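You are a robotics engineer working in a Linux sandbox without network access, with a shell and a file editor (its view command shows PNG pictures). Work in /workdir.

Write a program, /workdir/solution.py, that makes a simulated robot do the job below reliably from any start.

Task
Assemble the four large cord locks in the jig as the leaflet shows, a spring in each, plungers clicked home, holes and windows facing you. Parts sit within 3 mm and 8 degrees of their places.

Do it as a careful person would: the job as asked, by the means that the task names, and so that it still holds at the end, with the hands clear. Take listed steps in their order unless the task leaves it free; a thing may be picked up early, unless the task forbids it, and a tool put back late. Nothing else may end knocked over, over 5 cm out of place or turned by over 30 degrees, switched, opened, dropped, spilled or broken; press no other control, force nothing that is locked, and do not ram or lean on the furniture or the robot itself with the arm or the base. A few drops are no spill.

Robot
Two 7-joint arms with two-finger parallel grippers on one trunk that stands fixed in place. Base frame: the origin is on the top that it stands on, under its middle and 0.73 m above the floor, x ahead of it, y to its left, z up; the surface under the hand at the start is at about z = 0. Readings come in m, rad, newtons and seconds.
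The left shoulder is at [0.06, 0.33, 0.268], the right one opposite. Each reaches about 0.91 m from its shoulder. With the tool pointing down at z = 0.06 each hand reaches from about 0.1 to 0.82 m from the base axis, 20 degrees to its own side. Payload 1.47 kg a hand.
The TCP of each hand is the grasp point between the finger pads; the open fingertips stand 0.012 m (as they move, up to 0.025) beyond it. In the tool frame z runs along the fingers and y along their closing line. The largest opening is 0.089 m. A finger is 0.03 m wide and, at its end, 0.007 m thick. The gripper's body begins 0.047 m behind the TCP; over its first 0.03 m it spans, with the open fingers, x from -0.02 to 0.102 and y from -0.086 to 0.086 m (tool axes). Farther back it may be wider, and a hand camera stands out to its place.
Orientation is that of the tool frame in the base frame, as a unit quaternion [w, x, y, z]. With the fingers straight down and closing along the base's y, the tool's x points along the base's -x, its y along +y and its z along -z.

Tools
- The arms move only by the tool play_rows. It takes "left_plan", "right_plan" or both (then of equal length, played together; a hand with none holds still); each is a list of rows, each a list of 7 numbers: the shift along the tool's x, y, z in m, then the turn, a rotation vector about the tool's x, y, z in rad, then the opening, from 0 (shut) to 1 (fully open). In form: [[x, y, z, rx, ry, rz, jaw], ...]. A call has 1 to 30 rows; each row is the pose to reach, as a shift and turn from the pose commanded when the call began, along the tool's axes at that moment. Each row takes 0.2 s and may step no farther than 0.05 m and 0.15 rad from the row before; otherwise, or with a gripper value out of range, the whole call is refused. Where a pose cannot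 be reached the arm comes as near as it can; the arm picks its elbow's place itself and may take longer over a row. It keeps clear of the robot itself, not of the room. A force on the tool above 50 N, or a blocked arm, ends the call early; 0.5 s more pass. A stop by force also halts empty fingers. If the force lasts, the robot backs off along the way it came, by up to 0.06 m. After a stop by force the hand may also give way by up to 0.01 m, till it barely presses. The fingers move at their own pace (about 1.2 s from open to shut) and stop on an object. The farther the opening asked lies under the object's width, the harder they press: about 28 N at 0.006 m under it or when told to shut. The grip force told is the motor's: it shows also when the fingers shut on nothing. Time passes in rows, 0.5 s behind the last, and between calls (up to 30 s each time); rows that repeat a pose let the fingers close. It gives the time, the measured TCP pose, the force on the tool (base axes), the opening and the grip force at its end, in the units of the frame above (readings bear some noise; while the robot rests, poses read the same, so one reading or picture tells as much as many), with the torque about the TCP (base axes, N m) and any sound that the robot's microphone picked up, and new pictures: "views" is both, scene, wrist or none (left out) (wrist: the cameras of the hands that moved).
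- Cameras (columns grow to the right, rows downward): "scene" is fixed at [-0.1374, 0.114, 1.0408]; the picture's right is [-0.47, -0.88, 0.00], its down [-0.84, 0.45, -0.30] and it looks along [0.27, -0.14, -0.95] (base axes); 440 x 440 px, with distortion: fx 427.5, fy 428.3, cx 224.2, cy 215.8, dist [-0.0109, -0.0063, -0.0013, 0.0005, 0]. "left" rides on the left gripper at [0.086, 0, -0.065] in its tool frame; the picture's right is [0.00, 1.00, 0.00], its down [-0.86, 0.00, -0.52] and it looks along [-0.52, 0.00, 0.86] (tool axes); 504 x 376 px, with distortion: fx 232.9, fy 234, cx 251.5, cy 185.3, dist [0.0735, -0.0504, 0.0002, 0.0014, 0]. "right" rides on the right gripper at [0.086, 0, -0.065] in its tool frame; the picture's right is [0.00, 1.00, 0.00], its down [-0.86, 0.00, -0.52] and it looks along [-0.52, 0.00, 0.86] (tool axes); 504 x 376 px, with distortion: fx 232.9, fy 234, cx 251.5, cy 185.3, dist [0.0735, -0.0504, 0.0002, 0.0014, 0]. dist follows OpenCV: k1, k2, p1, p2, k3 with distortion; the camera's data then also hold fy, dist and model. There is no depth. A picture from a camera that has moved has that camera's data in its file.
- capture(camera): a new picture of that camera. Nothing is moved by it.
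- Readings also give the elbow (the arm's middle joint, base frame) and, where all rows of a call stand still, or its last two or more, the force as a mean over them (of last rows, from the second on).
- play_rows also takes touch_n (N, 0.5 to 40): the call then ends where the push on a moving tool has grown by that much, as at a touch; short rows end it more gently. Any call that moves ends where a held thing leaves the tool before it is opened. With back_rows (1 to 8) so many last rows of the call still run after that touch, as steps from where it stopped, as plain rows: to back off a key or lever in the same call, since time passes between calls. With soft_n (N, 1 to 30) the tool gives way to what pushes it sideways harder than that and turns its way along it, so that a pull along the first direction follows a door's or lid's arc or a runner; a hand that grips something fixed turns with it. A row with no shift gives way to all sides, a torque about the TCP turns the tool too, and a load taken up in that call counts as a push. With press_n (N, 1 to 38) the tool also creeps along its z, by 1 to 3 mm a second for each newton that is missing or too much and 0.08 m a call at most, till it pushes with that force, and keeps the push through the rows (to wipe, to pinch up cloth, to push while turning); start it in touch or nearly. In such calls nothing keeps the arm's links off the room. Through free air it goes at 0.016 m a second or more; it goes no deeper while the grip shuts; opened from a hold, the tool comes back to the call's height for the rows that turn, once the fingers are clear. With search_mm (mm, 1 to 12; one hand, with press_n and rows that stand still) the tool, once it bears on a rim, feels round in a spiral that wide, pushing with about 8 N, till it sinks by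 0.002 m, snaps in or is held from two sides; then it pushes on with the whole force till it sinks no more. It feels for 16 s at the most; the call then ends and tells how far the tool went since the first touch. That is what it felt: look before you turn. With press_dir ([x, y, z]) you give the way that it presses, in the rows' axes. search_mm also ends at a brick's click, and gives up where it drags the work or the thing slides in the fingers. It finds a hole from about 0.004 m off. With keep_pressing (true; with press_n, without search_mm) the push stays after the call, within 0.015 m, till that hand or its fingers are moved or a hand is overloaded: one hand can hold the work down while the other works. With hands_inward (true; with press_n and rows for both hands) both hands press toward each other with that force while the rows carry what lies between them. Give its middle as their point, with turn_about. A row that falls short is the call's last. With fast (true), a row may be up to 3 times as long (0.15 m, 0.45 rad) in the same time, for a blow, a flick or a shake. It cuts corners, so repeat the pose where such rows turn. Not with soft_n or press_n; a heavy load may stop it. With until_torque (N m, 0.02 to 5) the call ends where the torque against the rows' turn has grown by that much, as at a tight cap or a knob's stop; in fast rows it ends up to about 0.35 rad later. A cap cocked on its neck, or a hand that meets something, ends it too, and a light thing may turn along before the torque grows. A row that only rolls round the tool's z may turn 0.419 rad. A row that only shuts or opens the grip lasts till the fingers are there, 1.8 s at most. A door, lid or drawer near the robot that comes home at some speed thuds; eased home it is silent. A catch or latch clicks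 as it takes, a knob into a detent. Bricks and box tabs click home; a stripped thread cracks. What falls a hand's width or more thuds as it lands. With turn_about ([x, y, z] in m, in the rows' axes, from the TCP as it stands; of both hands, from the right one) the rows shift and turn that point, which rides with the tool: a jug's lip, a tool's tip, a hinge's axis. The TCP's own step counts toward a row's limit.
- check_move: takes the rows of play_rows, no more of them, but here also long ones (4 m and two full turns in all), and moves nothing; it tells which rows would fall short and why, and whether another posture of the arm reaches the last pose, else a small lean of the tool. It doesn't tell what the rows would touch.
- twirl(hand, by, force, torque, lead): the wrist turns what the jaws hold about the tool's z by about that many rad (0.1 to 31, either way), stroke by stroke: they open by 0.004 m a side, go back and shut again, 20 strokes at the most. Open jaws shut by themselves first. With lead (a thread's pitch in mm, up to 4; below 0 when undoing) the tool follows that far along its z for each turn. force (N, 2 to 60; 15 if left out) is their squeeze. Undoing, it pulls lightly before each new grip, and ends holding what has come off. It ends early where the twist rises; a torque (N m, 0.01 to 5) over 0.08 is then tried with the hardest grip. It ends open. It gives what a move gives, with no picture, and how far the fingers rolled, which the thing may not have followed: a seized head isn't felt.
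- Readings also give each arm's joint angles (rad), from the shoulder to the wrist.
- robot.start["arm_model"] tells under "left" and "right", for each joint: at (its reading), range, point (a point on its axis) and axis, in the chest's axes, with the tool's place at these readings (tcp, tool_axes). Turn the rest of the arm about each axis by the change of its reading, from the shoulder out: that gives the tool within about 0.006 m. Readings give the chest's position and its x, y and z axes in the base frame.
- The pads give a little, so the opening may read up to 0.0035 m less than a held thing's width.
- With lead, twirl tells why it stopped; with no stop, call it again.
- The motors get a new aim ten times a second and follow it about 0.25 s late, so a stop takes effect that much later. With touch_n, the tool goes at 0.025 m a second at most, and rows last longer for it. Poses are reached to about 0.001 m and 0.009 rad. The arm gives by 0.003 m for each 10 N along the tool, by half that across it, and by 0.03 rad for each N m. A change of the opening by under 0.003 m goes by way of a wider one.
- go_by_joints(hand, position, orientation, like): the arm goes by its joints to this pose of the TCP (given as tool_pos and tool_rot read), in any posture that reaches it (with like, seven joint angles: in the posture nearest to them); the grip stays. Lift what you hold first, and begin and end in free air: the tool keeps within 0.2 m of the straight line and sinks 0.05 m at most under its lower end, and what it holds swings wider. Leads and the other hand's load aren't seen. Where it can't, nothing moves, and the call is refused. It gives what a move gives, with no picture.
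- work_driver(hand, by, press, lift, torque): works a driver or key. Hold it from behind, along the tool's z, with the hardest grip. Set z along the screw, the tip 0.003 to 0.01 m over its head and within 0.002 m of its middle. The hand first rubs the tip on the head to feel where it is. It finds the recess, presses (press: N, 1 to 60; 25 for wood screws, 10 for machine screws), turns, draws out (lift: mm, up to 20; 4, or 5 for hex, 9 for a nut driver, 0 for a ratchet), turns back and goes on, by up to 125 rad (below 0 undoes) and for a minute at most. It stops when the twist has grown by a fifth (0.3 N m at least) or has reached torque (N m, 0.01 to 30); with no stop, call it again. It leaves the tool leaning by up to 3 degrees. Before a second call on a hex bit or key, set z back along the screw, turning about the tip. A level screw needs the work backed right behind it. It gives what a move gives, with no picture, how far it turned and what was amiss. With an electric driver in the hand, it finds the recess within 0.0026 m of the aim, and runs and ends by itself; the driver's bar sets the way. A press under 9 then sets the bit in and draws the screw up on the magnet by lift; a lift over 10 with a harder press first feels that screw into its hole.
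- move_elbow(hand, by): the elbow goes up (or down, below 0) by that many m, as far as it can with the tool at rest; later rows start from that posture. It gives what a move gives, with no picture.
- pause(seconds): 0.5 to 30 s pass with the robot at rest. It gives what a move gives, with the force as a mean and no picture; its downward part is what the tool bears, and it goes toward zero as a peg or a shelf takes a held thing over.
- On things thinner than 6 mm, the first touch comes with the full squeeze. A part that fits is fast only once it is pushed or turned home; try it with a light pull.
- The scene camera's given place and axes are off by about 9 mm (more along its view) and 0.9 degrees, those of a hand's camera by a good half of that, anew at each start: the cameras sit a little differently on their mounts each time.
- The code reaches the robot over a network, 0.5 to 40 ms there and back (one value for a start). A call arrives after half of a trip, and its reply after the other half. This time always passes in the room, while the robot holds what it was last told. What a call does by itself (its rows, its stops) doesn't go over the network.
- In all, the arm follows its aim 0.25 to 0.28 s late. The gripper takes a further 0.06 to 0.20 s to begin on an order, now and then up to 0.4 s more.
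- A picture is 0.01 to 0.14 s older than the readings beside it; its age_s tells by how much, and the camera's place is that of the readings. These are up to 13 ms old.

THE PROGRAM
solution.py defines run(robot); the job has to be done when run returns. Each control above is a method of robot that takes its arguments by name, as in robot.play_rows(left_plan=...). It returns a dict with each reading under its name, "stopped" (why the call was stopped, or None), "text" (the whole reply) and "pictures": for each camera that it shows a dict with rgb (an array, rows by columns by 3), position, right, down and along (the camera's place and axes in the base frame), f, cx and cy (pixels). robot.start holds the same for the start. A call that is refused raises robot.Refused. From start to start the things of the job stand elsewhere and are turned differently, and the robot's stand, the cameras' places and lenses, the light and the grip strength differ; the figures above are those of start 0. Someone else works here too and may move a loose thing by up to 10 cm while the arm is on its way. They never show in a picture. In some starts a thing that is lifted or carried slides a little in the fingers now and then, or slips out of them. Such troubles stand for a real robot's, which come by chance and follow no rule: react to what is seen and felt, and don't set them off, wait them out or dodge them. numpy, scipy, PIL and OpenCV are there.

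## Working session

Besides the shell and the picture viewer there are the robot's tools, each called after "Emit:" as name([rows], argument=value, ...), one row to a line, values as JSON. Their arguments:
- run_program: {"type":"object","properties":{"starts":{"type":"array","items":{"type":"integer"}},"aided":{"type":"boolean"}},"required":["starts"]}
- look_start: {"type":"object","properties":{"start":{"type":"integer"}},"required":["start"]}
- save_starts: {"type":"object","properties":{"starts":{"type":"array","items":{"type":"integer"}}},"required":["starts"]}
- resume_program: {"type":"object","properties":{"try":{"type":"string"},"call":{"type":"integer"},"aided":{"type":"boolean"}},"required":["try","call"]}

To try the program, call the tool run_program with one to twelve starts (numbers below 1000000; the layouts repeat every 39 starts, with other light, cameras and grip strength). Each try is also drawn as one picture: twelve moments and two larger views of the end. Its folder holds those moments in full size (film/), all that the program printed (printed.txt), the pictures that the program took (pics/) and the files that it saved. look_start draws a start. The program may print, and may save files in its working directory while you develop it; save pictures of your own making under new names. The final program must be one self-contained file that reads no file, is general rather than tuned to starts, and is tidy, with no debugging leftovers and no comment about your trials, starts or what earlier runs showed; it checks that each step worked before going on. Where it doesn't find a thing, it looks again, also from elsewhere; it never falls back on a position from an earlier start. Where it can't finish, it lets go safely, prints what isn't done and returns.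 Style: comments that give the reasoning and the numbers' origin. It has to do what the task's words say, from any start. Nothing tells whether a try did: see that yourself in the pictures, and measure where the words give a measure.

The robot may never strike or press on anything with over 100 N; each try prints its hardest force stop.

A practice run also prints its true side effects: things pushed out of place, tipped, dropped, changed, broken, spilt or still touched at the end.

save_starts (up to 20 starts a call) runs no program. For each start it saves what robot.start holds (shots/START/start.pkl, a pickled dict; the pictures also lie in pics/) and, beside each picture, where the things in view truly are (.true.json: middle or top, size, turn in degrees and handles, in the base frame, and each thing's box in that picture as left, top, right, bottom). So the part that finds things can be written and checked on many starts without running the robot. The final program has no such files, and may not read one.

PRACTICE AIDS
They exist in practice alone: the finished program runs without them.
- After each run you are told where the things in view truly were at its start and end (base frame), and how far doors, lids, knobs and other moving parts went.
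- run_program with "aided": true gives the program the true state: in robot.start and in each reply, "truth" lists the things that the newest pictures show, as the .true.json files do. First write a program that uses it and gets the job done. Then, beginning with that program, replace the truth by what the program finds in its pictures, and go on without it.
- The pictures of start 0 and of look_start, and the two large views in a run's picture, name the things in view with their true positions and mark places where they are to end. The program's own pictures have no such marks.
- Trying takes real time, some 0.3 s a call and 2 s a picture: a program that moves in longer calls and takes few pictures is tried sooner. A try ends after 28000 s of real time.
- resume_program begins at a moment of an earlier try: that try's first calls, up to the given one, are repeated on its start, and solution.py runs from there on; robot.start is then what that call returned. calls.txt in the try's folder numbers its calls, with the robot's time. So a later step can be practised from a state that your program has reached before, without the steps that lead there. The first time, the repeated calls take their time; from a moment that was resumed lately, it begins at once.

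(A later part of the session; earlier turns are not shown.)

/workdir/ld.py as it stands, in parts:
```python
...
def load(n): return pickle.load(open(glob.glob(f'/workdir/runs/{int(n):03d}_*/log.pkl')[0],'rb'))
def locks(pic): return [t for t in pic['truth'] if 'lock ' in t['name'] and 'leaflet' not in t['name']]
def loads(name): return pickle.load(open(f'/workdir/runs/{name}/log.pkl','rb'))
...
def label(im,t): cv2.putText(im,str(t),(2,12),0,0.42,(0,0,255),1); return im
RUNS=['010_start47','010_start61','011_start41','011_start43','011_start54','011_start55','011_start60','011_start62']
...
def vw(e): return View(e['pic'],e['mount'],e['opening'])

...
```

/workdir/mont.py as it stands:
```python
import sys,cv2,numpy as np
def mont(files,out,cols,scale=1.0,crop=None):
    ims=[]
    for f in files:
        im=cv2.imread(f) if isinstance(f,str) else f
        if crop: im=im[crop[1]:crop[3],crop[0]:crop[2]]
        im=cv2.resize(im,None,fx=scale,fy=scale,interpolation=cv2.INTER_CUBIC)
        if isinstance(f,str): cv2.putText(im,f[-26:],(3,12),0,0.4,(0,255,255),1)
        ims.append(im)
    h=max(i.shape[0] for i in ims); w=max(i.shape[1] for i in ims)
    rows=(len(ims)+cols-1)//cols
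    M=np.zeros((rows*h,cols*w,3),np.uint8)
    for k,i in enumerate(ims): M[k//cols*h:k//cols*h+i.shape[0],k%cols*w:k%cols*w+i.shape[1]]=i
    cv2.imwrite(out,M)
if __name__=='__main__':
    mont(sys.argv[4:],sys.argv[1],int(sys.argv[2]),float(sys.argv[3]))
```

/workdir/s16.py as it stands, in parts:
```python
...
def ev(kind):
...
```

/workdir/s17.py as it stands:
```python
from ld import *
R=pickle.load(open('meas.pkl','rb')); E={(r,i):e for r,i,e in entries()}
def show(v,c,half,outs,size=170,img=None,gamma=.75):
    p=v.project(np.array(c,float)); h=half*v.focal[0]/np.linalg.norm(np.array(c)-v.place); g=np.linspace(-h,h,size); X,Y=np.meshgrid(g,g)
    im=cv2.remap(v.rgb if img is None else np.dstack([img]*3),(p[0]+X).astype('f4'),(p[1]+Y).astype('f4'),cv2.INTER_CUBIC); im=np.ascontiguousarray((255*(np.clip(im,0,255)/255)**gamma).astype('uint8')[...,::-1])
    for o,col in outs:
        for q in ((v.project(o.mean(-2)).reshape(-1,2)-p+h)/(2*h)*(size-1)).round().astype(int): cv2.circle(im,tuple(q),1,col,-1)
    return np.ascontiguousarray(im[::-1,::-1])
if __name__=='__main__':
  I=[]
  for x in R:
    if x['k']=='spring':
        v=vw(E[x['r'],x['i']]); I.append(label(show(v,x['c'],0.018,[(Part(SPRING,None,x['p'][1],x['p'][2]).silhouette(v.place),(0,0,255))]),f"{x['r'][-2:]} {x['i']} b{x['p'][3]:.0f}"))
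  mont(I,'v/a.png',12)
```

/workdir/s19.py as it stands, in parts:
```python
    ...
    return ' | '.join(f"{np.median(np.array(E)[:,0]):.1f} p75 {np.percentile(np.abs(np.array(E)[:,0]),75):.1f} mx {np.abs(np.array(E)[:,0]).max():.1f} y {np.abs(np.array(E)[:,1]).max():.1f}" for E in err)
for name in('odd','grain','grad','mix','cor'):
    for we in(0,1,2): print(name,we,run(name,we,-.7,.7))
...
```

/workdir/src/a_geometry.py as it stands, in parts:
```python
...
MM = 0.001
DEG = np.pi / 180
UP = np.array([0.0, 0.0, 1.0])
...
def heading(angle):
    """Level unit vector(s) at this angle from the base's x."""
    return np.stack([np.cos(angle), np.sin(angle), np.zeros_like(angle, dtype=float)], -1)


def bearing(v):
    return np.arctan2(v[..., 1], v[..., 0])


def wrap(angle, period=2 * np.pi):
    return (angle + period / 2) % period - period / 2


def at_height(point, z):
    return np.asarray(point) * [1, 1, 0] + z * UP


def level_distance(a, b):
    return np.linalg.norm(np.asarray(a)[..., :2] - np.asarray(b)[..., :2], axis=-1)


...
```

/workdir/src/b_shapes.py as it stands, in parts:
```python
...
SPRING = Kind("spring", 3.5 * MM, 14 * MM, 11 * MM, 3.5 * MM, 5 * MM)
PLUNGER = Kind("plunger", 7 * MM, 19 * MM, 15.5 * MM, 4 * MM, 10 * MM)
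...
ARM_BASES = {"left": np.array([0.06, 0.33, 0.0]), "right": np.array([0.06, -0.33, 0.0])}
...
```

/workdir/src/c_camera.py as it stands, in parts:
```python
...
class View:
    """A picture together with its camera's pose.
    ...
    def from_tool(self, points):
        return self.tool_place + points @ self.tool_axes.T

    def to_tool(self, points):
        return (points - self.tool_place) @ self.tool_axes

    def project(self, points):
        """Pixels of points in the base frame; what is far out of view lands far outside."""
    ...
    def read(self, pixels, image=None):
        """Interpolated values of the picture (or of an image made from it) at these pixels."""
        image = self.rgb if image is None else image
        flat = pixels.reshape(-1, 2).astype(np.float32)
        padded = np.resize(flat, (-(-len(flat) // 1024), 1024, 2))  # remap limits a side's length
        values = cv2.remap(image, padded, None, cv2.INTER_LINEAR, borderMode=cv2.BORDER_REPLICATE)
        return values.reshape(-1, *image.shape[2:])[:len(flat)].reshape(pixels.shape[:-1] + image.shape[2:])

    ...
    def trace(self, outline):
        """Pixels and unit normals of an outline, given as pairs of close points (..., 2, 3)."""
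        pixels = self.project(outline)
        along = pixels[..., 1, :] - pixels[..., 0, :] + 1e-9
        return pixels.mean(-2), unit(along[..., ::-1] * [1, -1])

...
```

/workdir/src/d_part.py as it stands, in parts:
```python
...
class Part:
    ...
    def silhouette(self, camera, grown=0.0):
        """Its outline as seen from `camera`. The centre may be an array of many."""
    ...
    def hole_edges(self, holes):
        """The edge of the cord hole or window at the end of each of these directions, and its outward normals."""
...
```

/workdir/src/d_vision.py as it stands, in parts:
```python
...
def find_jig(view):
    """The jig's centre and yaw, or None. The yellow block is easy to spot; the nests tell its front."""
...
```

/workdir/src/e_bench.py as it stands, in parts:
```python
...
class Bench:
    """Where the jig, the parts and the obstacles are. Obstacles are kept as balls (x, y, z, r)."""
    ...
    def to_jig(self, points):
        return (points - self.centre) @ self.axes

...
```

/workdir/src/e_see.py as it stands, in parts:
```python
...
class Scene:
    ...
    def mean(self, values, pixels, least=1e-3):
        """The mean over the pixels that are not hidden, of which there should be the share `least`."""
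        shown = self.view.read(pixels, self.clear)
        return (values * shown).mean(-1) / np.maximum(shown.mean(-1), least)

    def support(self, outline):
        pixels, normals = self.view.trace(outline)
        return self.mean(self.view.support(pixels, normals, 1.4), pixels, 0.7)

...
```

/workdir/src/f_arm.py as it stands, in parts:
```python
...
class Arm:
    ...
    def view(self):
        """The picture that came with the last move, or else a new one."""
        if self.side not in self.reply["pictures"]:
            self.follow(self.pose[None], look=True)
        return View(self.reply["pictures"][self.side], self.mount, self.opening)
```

```bash
cd /workdir && cat >> s19.py <<'EOF'
print('held')
def held(name,we,blur,lo=1.0,hi=4):
    err=[]
    for r,i,m,c,S in Q:
        if m!=2: continue
        v=S.view; xs=np.arange(-9,9.1,.25)*MM; t=v.to_tool(c)*[1,0,1]; p=Part(SPRING,None,v.from_tool(t+xs[:,None]*[1,0,0]))
        def lv(hs):
            return np.mean([v.read(v.project(replace(p,centre=p.centre+h*MM*UP).silhouette(v.place,-.6*MM)[:,2:6].mean(-2)),S.im[name]).mean(1) for h in hs],axis=0)
        ins=lv(np.arange(-6,.1,1)); out=lv(np.arange(2,2+hi,1))
        s=2*(ins-out)/(ins.max()+.05)+we*v.support(*v.trace(p.silhouette(v.place)[:,1:7]),blur).mean(1)
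        err.append(xs[s.argmax()]*1000)
    return np.sort(err)
for name in('cor','grain','odd'):
    for we,blur in((0,1),(.5,.7),(.5,1.4)): print(name,we,blur,held(name,we,blur).tolist())
EOF
sed -i "s/^for name in('odd','grain','grad','mix','cor'):/for name in():/" s19.py; python s19.py
```

```text
edge 0.0 p75 1.0 mx 4.0 y 1.8 | -1.0 p75 1.0 mx 2.5 y 3.0 | 7.0 p75 8.5 mx 9.0 y 1.4
held
cor 0 1 [-2.0, -2.0, -1.75, -1.75, -1.5, -1.5, -1.5, -1.25, -1.25, -1.0, -1.0, -0.75, -0.75, -0.75, -0.75, -0.25, 0.25, 0.25, 0.5, 0.5, 0.75]
cor 0.5 0.7 [-2.2500000000000004, -1.5, -1.25, -1.25, -1.0, -1.0, -0.5, -0.5, -0.5, -0.5, 0.0, 0.25, 0.25, 0.25, 0.25, 0.5, 0.5, 0.5, 0.5, 1.25, 1.5]
cor 0.5 1.4 [-2.2500000000000004, -1.5, -1.5, -1.25, -1.25, -1.0, -0.75, -0.75, -0.5, -0.5, -0.25, 0.0, 0.0, 0.25, 0.25, 0.25, 0.25, 0.5, 0.5, 0.75, 1.25]
grain 0 1 [-3.0, -2.5, -2.5, -2.2500000000000004, -1.75, -1.75, -1.75, -1.75, -1.5, -1.5, -1.25, -1.25, -1.25, -1.0, -1.0, -0.75, -0.5, -0.25, 0.0, 0.75, 1.25]
grain 0.5 0.7 [-3.0, -3.0, -2.5, -1.75, -1.75, -1.5, -1.5, -1.5, -1.25, -1.25, -1.25, -0.75, -0.5, -0.5, -0.5, 0.25, 0.5, 0.75, 1.25, 2.0, 4.25]
grain 0.5 1.4 [-3.0, -3.0, -2.2500000000000004, -2.2500000000000004, -2.0, -1.75, -1.75, -1.75, -1.5, -1.25, -1.25, -1.25, -1.0, -0.75, -0.5, -0.25, 0.0, 0.25, 1.0, 2.0, 6.25]
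odd 0 1 [-2.75, -2.5, -2.0, -2.0, -1.5, -1.25, -1.0, -1.0, -1.0, -0.75, -0.75, -0.75, -0.75, -0.5, -0.5, 0.25, 0.25, 0.5, 1.0, 1.25, 3.2500000000000004]
odd 0.5 0.7 [-3.0, -1.75, -1.75, -1.25, -1.0, -1.0, -0.75, -0.25, -0.25, 0.25, 0.25, 0.25, 0.25, 0.25, 0.5, 0.5, 0.75, 0.75, 1.0, 2.0, 3.5]
odd 0.5 1.4 [-3.75, -3.75, -2.0, -1.5, -1.25, -1.25, -1.0, -0.75, -0.75, -0.5, -0.25, -0.25, -0.25, -0.25, 0.0, 0.25, 0.75, 1.0, 1.25, 1.75, 5.25]
```

```bash
cd /workdir && cat > s20.py <<'EOF'
from s16 import *
from s17 import show
O=ev('plunger'); P=[(x,S) for x,S in Q if x['k']=='plunger']; I=[]
for (x,S),o in zip(P,O):
    if abs(o[1])<60:
        p=Part(PLUNGER,None,x['p'][1]); a=bearing(x['cam']-p.centre)+o[1]*DEG
        I.append((abs(o[2]),label(show(S.view,p.centre,0.014,[(p.silhouette(S.view.place),(0,0,255)),(p.hole_edges(heading(np.array([a])))[0],(0,255,0))],220,gamma=.55),f"{o[5]:.0f} {o[6]:.0f} y{o[1]:.0f} e{o[2]:.1f} s{o[3]:.2f}")))
I.sort(key=lambda a:-a[0]); mont([a[1] for a in I[:27]],'v/a.png',9)
EOF
python s20.py
```

```text
(no output)
```

View /workdir/v/a.png

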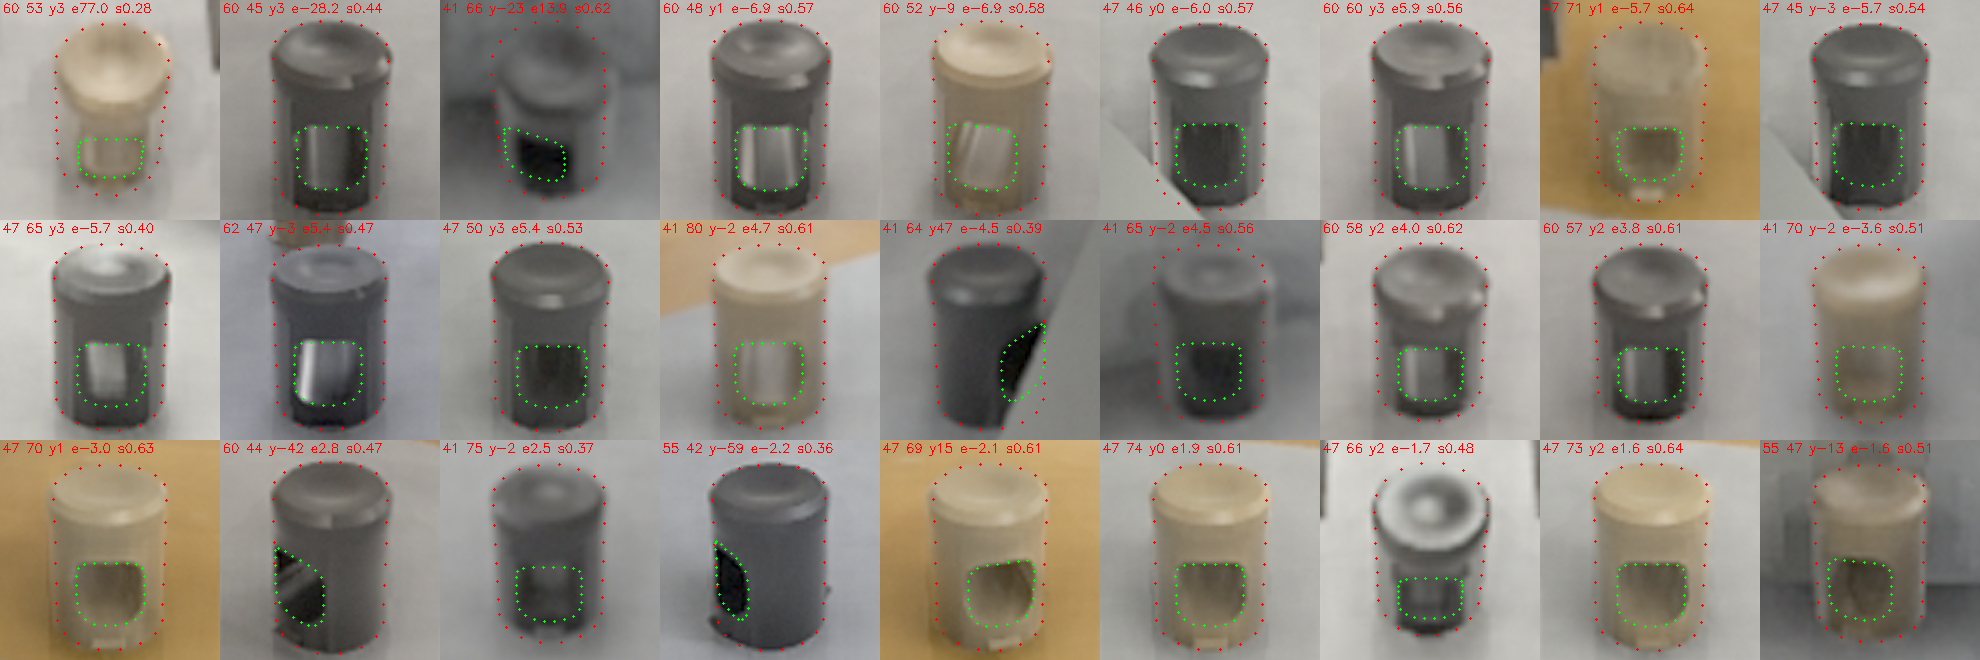

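```bash
cd /workdir && python - <<'EOF'
from ld import *
for r in RUNS:
    L=loads(r)
    for i,e in enumerate(L):
        if 'click_plunger/look_at_nest' in e['tag']:
            c=e['part'][2]; a=[t for t in locks(L[i-1]['pic']) if 'plunger' in t['name'] and level_distance(t['centre'],c)<.01]
            b=[t for t in locks(e['pic']) if level_distance(t['centre'],c)<.01]
            print(r[-2:],i,'before',[(t['yaw']) for t in a],'after',[(t['name'].split()[-1][:2],t['yaw'],t['tilt'],t['centre'][2]) for t in b])
EOF
```

```text
Traceback (most recent call last):
  File "<stdin>", line 6, in <module>
TypeError: 'NoneType' object is not subscriptable
```

```bash
cd /workdir && python - <<'EOF'
from ld import *
for r in RUNS:
    L=loads(r)
    for i,e in enumerate(L):
        if 'click_plunger/look_at_nest' in e['tag']:
            c=vw(e).tool_place; a=[t for t in locks(L[i-1]['pic']) if 'plunger' in t['name'] and level_distance(t['centre'],c)<.02]
            b=[t for t in locks(e['pic']) if level_distance(t['centre'],c)<.02]
            print(r[-2:],i,'before',[(t['yaw']) for t in a],'after',[(t['name'].split()[-1][:2],t['yaw'],t['tilt'],t['centre'][2]) for t in b])
EOF
```

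```text
47 53 before [-90.0] after [('sh', 89.0, 1, 0.026), ('sp', -53.0, 1, 0.024), ('pl', -92.0, 1, 0.037)]
47 62 before [-90.0] after [('sp', -44.0, 0, 0.024), ('sh', -90.0, 0, 0.026), ('pl', -90.0, 0, 0.037)]
47 68 before [90.0] after [('sp', -58.0, 1, 0.024), ('sh', 90.0, 1, 0.026), ('pl', 90.0, 1, 0.037)]
47 77 before [90.0] after [('sh', -92.0, 0, 0.026), ('sp', 13.0, 0, 0.024), ('pl', 90.0, 0, 0.037)]
41 68 before [90.0] after [('sp', -36.0, 0, 0.024), ('sh', -89.0, 0, 0.026), ('pl', 90.0, 0, 0.037)]
41 73 before [-90.0] after [('sh', -89.0, 0, 0.026), ('pl', -70.0, 20, 0.041)]
41 78 before [90.0] after [('sh', 91.0, 2, 0.027), ('sp', -107.0, 2, 0.024), ('pl', 89.0, 2, 0.037)]
41 83 before [90.0] after [('sh', 90.0, 1, 0.026), ('sp', -76.0, 1, 0.024), ('pl', 90.0, 1, 0.037)]
55 46 before [-91.0] after [('sh', 90.0, 0, 0.026), ('sp', -170.0, 0, 0.024), ('pl', -90.0, 0, 0.037)]
60 51 before [90.0] after [('sh', -90.0, 1, 0.026), ('pl', 90.0, 1, 0.037)]
60 55 before [91.0] after [('sh', -92.0, 0, 0.026), ('sp', 164.0, 25, 0.024), ('pl', 90.0, 6, 0.04)]
60 63 before [90.0] after [('sh', 90.0, 0, 0.026), ('sp', -36.0, 0, 0.024), ('pl', 90.0, 0, 0.037)]
62 50 before [-90.0] after [('sh', 90.0, 1, 0.026), ('pl', -90.0, 1, 0.037)]
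```

```bash
cd /workdir
python - <<'EOF'
from ld import *
import json
from collections import defaultdict
D=defaultdict(list)
for s in range(39):
    T=json.load(open(glob.glob(f'shots/{s}/pics/*scene*.true.json')[0])); T=T['things'] if isinstance(T,dict) and 'things' in T else T
    v=View(pickle.load(open(f'shots/{s}/start.pkl','rb'))['pictures']['scene'])
    blk=[t for t in T if t['name']=='spring block']
    if not blk: continue
    c,y=find_jig(v); yaw=y+wrap((blk[0]['yaw']+90)*DEG-y,np.pi); b=Bench(at_height(blk[0]['centre'],0)-.095*heading(yaw),yaw)
    for t in T:
        if 'centre' in t:
            nm='buckle' if 'buckle' in t['name'] and 'box' not in t['name'] else t['name']
            D[nm].append(np.r_[b.to_jig(np.array(t['centre'])),t['size']])
            if t.get('tilt',0)>30 and 'spring' in t['name']: print(s,t,b.to_jig(np.array(t['centre'])),yaw/DEG)
    if s in(0,22): print(s,'bases',[b.to_jig(x).round(3) for x in ARM_BASES.values()],yaw/DEG)
    D['leftbase'].append(np.r_[b.to_jig(ARM_BASES['left']),0,0,0]) if s!=22 else 0
for k,v in D.items():
    v=np.array(v); print(k,len(v),'v',v[:,0].min().round(2),v[:,0].max().round(2),'u',v[:,1].min().round(2),v[:,1].max().round(2),'|u|min',np.abs(v[:,1]).min().round(2),'size',v[:,3:].max(0))
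EOF
```

```text
0 bases [array([-0.205,  0.26 ,  0.   ]), array([-0.205, -0.4  ,  0.   ])] 0.0
22 bases [array([-0.29 , -0.811,  0.   ]), array([ 0.176, -0.344,  0.   ])] -135.0
large lock shell 88 v -0.22 0.17 u -0.19 0.33 |u|min 0.0 size [0.027 0.027 0.022]
lock spring 45 v -0.09 0.16 u -0.28 0.29 |u|min 0.01 size [0.007 0.007 0.014]
large lock plunger 92 v -0.23 0.2 u -0.35 0.16 |u|min 0.0 size [0.014 0.014 0.019]
stock carton 68 v 0.32 0.32 u 0.28 0.28 |u|min 0.28 size [0.08  0.1   0.042]
cord lock leaflet 23 v 0.27 0.3 u -0.0 0.01 |u|min 0.0 size [0.42  0.193 0.265]
spring block 23 v 0.09 0.1 u -0.0 0.0 |u|min 0.0 size [0.136 0.03  0.012]
cord spool 18 v 0.29 0.35 u -0.42 -0.27 |u|min 0.27 size [0.058 0.058 0.075]
leftbase 22 v -0.25 -0.2 u -0.09 0.26 |u|min 0.09 size [0. 0. 0.]
buckle 10 v -0.06 0.11 u -0.46 -0.39 |u|min 0.39 size [0.045 0.013 0.048]
```

```bash
cd /workdir; ls; wc -l src/*.py dev/*.py; cat build.py; cat src/a_geometry.py src/b_shapes.py src/c_camera.py
```

```text
base.py
build.py
cal.pkl
cal0.npy
dev
ex.py
feat.pkl
lay.py
lay2.py
ld.py
meas.pkl
mont.py
off.py
pics
runs
s1.py
s10.py
s11.py
s12.py
s13.py
s14.py
s15.py
s16.py
s17.py
s18.py
s19.py
s2.py
s20.py
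s3.py
s4.py
s5.py
s6.py
s7.py
s8.py
s9.py
shots
sight.pkl
solution.py
src
start0
t1.py
t2.py
t3.py
t4.py
t5.py
tr.py
v
   84 src/a_geometry.py
   72 src/b_shapes.py
  109 src/c_camera.py
   49 src/d_outline.py
   67 src/d_part.py
   65 src/d_vision.py
   60 src/d_zcal.py
  108 src/e_bench.py
  193 src/e_see.py
  153 src/f_arm.py
  388 src/g_job.py
   62 dev/log.py
    1 dev/opt.py
   42 dev/stub.py
   32 dev/x_rock.py
   23 dev/x_rock2.py
 1508 total
import sys,glob
mode=sys.argv[1] if len(sys.argv)>1 else 'dev'
s=''.join(open(f).read() for f in sorted(glob.glob('src/*.py')))
if mode=='stub': s+=open('dev/stub.py').read()
for extra in sys.argv[2:]: s+=open(extra).read()
if mode!='final': s+=open('dev/log.py').read()
compile(s,'solution.py','exec'); open('solution.py','w').write(s); print(mode,len(s.splitlines()),'lines')
import itertools
from dataclasses import dataclass, field, replace

import cv2
import numpy as np
from scipy import ndimage
from scipy.spatial.transform import Rotation

MM = 0.001
DEG = np.pi / 180
UP = np.array([0.0, 0.0, 1.0])


# ---------------------------------------------------------------- geometry

def turn(rotation_vector):
    return Rotation.from_rotvec(rotation_vector).as_matrix()


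def turn_vector(matrix):
    return Rotation.from_matrix(matrix).as_rotvec()


def unit(v):
    return v / np.linalg.norm(v, axis=-1, keepdims=True)


def heading(angle):
    """Level unit vector(s) at this angle from the base's x."""
    return np.stack([np.cos(angle), np.sin(angle), np.zeros_like(angle, dtype=float)], -1)


def bearing(v):
    return np.arctan2(v[..., 1], v[..., 0])


def wrap(angle, period=2 * np.pi):
    return (angle + period / 2) % period - period / 2


def at_height(point, z):
    return np.asarray(point) * [1, 1, 0] + z * UP


def level_distance(a, b):
    return np.linalg.norm(np.asarray(a)[..., :2] - np.asarray(b)[..., :2], axis=-1)


def grid(*axes):
    """All combinations of the axes' values, one to a row."""
    return np.stack(np.meshgrid(*axes, indexing="ij"), -1).reshape(-1, len(axes))


# A pose of the hand is [x, y, z, yaw, pitch]: the fingers point down and the camera looks along
# `yaw`; `pitch` swings the fingertips that way, so that the hand leans towards its camera.

def tool_axes(pose):
    yaw, pitch = pose[..., 3], pose[..., 4, None]
    ahead, cos, sin = heading(yaw), np.cos(pitch), np.sin(pitch)
    return np.stack([-cos * ahead - sin * UP, heading(yaw + np.pi / 2), sin * ahead - cos * UP], -1)


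def pose_of(place, axes):
    yaw = bearing(axes[:, 1]) - np.pi / 2
    return np.r_[place, yaw, np.arctan2(axes[:, 2] @ heading(yaw), -axes[2, 2])]


def shifted(pose, shift):
    return pose + np.concatenate([shift, np.zeros(shift.shape[:-1] + (2,))], -1)


def poses_holding(point, local, yaw, pitch):
    """The poses with these yaws and pitches that have the tool-frame point `local` at `point`."""
    yaw, pitch = np.broadcast_arrays(yaw, pitch)
    poses = np.stack([0 * yaw, 0 * yaw, 0 * yaw, yaw, pitch], -1)
    return shifted(poses, point - (tool_axes(poses) @ local[..., None])[..., 0])


def crosses_boxes(origin, points, boxes):
    """Does the line from `origin` to each point pass through one of the (low, high) boxes?"""
    way = (points - origin)[..., None, :] + 1e-12
    first, second = (boxes[:, 0] - origin[..., None, :]) / way, (boxes[:, 1] - origin[..., None, :]) / way
    enters, leaves = np.minimum(first, second).max(-1), np.maximum(first, second).min(-1)
    return ((enters < leaves) & (enters < 1) & (leaves > 0)).any(-1)


# ---------------------------------------------------------------- sizes

@dataclass(frozen=True)
class Kind:
    name: str
    radius: float
    height: float
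    grip_height: float  # of the spot that is gripped, above the foot
    grip_depth: float   # how far that spot lies inside the fingertips
    squeeze_to: float   # the opening asked: 4 mm under the width presses with about 15 N


# Sizes were measured in pictures of the parts. Springs and plungers are held by their top ends,
# because the fingers cannot follow them into the shell.
SHELL = Kind("shell", 14 * MM, 22 * MM, 11 * MM, 5 * MM, 23 * MM)
SPRING = Kind("spring", 3.5 * MM, 14 * MM, 11 * MM, 3.5 * MM, 5 * MM)
PLUNGER = Kind("plunger", 7 * MM, 19 * MM, 15.5 * MM, 4 * MM, 10 * MM)

# The jig's frame: x from its labelled front to its back, y to the left, z up from the bench.
JIG_SIZE = np.array([56, 216, 24]) * MM
TAB_SIZE = np.array([24, 22, 9]) * MM  # at each end, with the head of its bolt
NEST_PITCH = 50 * MM
NEST_RADIUS = 15 * MM
LOCK_COLOURS = ("black", "beige", "black", "beige")  # left to right, as leaflet and labels say
FOOT_IN_JIG = {SHELL: 15 * MM, SPRING: 17 * MM, PLUNGER: 27 * MM}  # heights in a finished lock
SHELL_TOP = FOOT_IN_JIG[SHELL] + SHELL.height

# The yellow spring block lies behind the jig and parallel to it.
BLOCK_SIZE = np.array([30, 136, 12]) * MM
BLOCK_BEHIND_JIG = 95 * MM

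# The robot: each arm stands under its shoulder, the camera pole at the origin.
ARM_BASES = {"left": np.array([0.06, 0.33, 0.0]), "right": np.array([0.06, -0.33, 0.0])}
ARM_FOOT_RADIUS = 0.063
POLE_FOOT_RADIUS = 0.05
MAX_OPENING = 0.0888
FINGER_BOXES = 6  # the first so many of hand_boxes()


def fingertip(opening):
    """How far the fingertips stand beyond the TCP: they swing on 55 mm links, 12 to 25 mm out."""
    return 0.012 + 0.055 * (np.sqrt(1 - (opening / 0.11 - 0.1625) ** 2) - 0.7643)


def hand_boxes(opening):
    """The hand as (low, high) boxes in the tool frame, from the robot's description and pictures."""
    face, tip, linkage = opening / 2, fingertip(opening), 0.055 + 0.35 * opening
    finger = np.array([[[-0.016, face, tip - 0.014], [0.016, face + 0.0075, tip]],
                       [[-0.016, face, tip - 0.040], [0.016, face + 0.014, tip - 0.013]],
                       [[-0.017, face, -0.050], [0.017, face + 0.025, tip - 0.038]]])
    other_finger = np.sort(finger * [1, -1, 1], axis=1)
    body = np.array([[[-0.012, -linkage, -0.090], [0.012, linkage, -0.047]],
                     [[-0.035, -0.055, -0.155], [0.035, 0.055, -0.055]],
                     [[-0.045, -0.045, -0.300], [0.045, 0.045, -0.155]],   # wrist
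                     [[-0.056, -0.020, -0.125], [0.075, 0.020, -0.078]],   # plug and camera bracket
                     [[0.075, -0.016, -0.097], [0.110, 0.016, -0.061]]])   # camera
    return np.concatenate([finger, other_finger, body])


def hand_corners(poses, opening):
    boxes = hand_boxes(opening)
    corners = np.concatenate([grid(*box.T) for box in boxes])
    return poses[..., None, :3] + corners @ np.swapaxes(tool_axes(poses), -1, -2)


def raised(poses, opening, height):
    """These poses drawn back along the tool until nothing of the hand is lower than `height`."""
    lacking = np.maximum(height - hand_corners(poses, opening)[..., 2].min(-1), 0)
    along = tool_axes(poses)[..., 2]
    return shifted(poses, along * (lacking / along[..., 2])[..., None])


# ---------------------------------------------------------------- pictures

# The hand camera's nominal mount in the tool frame (robot description).
MOUNT_PLACE = np.array([0.086, 0.0, -0.065])
MOUNT_AXES = turn([0, -np.arctan2(0.5167, 0.8562), 0]) @ turn([0, 0, np.pi / 2])


def edge_field(image, blur, floor):
    """Edges as vectors. The angle is twice the normal's, so that dark-to-light and light-to-dark are
    alike; the length peaks near 1 on any edge whose slope a pixel is well above `floor`."""
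    smooth = cv2.GaussianBlur(image, (0, 0), blur).reshape(*image.shape[:2], -1)
    down, right = np.gradient(smooth, axis=(0, 1))
    field = np.stack([(right ** 2 - down ** 2).mean(-1), (2 * right * down).mean(-1)], -1)
    slope = np.sqrt(np.hypot(field[..., 0], field[..., 1])) + 1e-9
    crest = cv2.dilate(slope, np.ones((2 * int(blur + 1) + 1,) * 2))
    return field / (slope * np.hypot(crest, floor))[..., None]


class View:
    """A picture together with its camera's pose.

    `mount` is the camera's mounting error: a shift and a rotation vector in its own axes.
    """

    def __init__(self, picture, mount=None, opening=0.0):
        self.rgb = np.asarray(picture["rgb"], np.float32)
        self.logs = np.log(self.rgb + 10)  # contrast in shade counts like contrast in light; 10 tames the grain
        self.height, self.width = self.rgb.shape[:2]
        self.focal = np.array([picture["f"], picture.get("fy", picture["f"])])
        self.centre = np.array([picture["cx"], picture["cy"]])
        self.distortion = np.array(picture.get("dist", np.zeros(5)), float)
        self.told_place = np.array(picture["position"], float)
        self.told_axes = Rotation.from_matrix(
            np.column_stack([picture["right"], picture["down"], picture["along"]])).as_matrix()
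        # For a hand camera: the tool's pose at the picture, and the fingers' opening.
        self.tool_axes = self.told_axes @ MOUNT_AXES.T
        self.tool_place = self.told_place - self.tool_axes @ MOUNT_PLACE
        self.opening = opening
        self.fields = {}
        self.set_mount(np.zeros(6) if mount is None else mount)

    def set_mount(self, mount):
        self.place = self.told_place + self.told_axes @ mount[:3]
        self.axes = self.told_axes @ turn(mount[3:6])

    def from_tool(self, points):
        return self.tool_place + points @ self.tool_axes.T

    def to_tool(self, points):
        return (points - self.tool_place) @ self.tool_axes

    def project(self, points):
        """Pixels of points in the base frame; what is far out of view lands far outside."""
        local = (points - self.place) @ self.axes
        xy = local[..., :2] / np.maximum(local[..., 2:], 1e-4)
        x, y = xy[..., 0], xy[..., 1]
        r2 = np.minimum(x * x + y * y, 2.0)  # the lens polynomial folds back beyond the corners
        k1, k2, p1, p2, k3 = self.distortion
        gain = 1 + r2 * (k1 + r2 * (k2 + r2 * k3))
        bent = np.stack([x * gain + 2 * p1 * x * y + p2 * (r2 + 2 * x * x),
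                         y * gain + 2 * p2 * x * y + p1 * (r2 + 2 * y * y)], -1)
        return np.clip(bent * self.focal + self.centre, -1e4, 1e4)

    def rays(self, pixels):
        """Directions in which these pixels look, to within a few pixels: the lens is taken as ideal."""
        flat = (pixels - self.centre) / self.focal
        return np.concatenate([flat, np.ones_like(flat[..., :1])], -1) @ self.axes.T

    def in_frame(self, pixels, margin=1):
        return ((pixels >= margin) & (pixels <= [self.width - 1 - margin, self.height - 1 - margin])).all(-1)

    def read(self, pixels, image=None):
        """Interpolated values of the picture (or of an image made from it) at these pixels."""
        image = self.rgb if image is None else image
        flat = pixels.reshape(-1, 2).astype(np.float32)
        padded = np.resize(flat, (-(-len(flat) // 1024), 1024, 2))  # remap limits a side's length
        values = cv2.remap(image, padded, None, cv2.INTER_LINEAR, borderMode=cv2.BORDER_REPLICATE)
        return values.reshape(-1, *image.shape[2:])[:len(flat)].reshape(pixels.shape[:-1] + image.shape[2:])

    def colours(self, points):
        return self.read(self.project(points))

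    def trace(self, outline):
        """Pixels and unit normals of an outline, given as pairs of close points (..., 2, 3)."""
        pixels = self.project(outline)
        along = pixels[..., 1, :] - pixels[..., 0, :] + 1e-9
        return pixels.mean(-2), unit(along[..., ::-1] * [1, -1])

    def support(self, pixels, normals, blur):
        """How well the picture's edges agree with these: 1 on such an edge, -1 across one, else 0."""
        if blur not in self.fields:  # at double size, or interpolation would favour whole pixels
            large = cv2.resize(self.logs, None, fx=2, fy=2, interpolation=cv2.INTER_CUBIC)
            self.fields[blur] = edge_field(large, 2 * blur, 0.008 / blur)
        field, (x, y) = self.read(2 * pixels + 0.5, self.fields[blur]), np.moveaxis(normals, -1, 0)
        return (field[..., 0] * (x * x - y * y) + field[..., 1] * 2 * x * y) * self.in_frame(pixels, 2)


def would_see(poses, opening, point):
    """From which of these poses is the point well inside the hand camera's picture, past the fingers?"""
    local = ((point - poses[:, :3])[:, None] @ tool_axes(poses))[:, 0]
    ray = (local - MOUNT_PLACE) @ MOUNT_AXES
    framed = (np.abs(ray[:, :2]) < ray[:, 2:] * [0.9, 0.65]).all(1)  # the edges are at 1.08 and 0.8
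    return framed & ~crosses_boxes(MOUNT_PLACE, local, hand_boxes(opening)[:FINGER_BOXES])


def camera_places(poses):
    return poses[:, :3] + tool_axes(poses) @ MOUNT_PLACE
```

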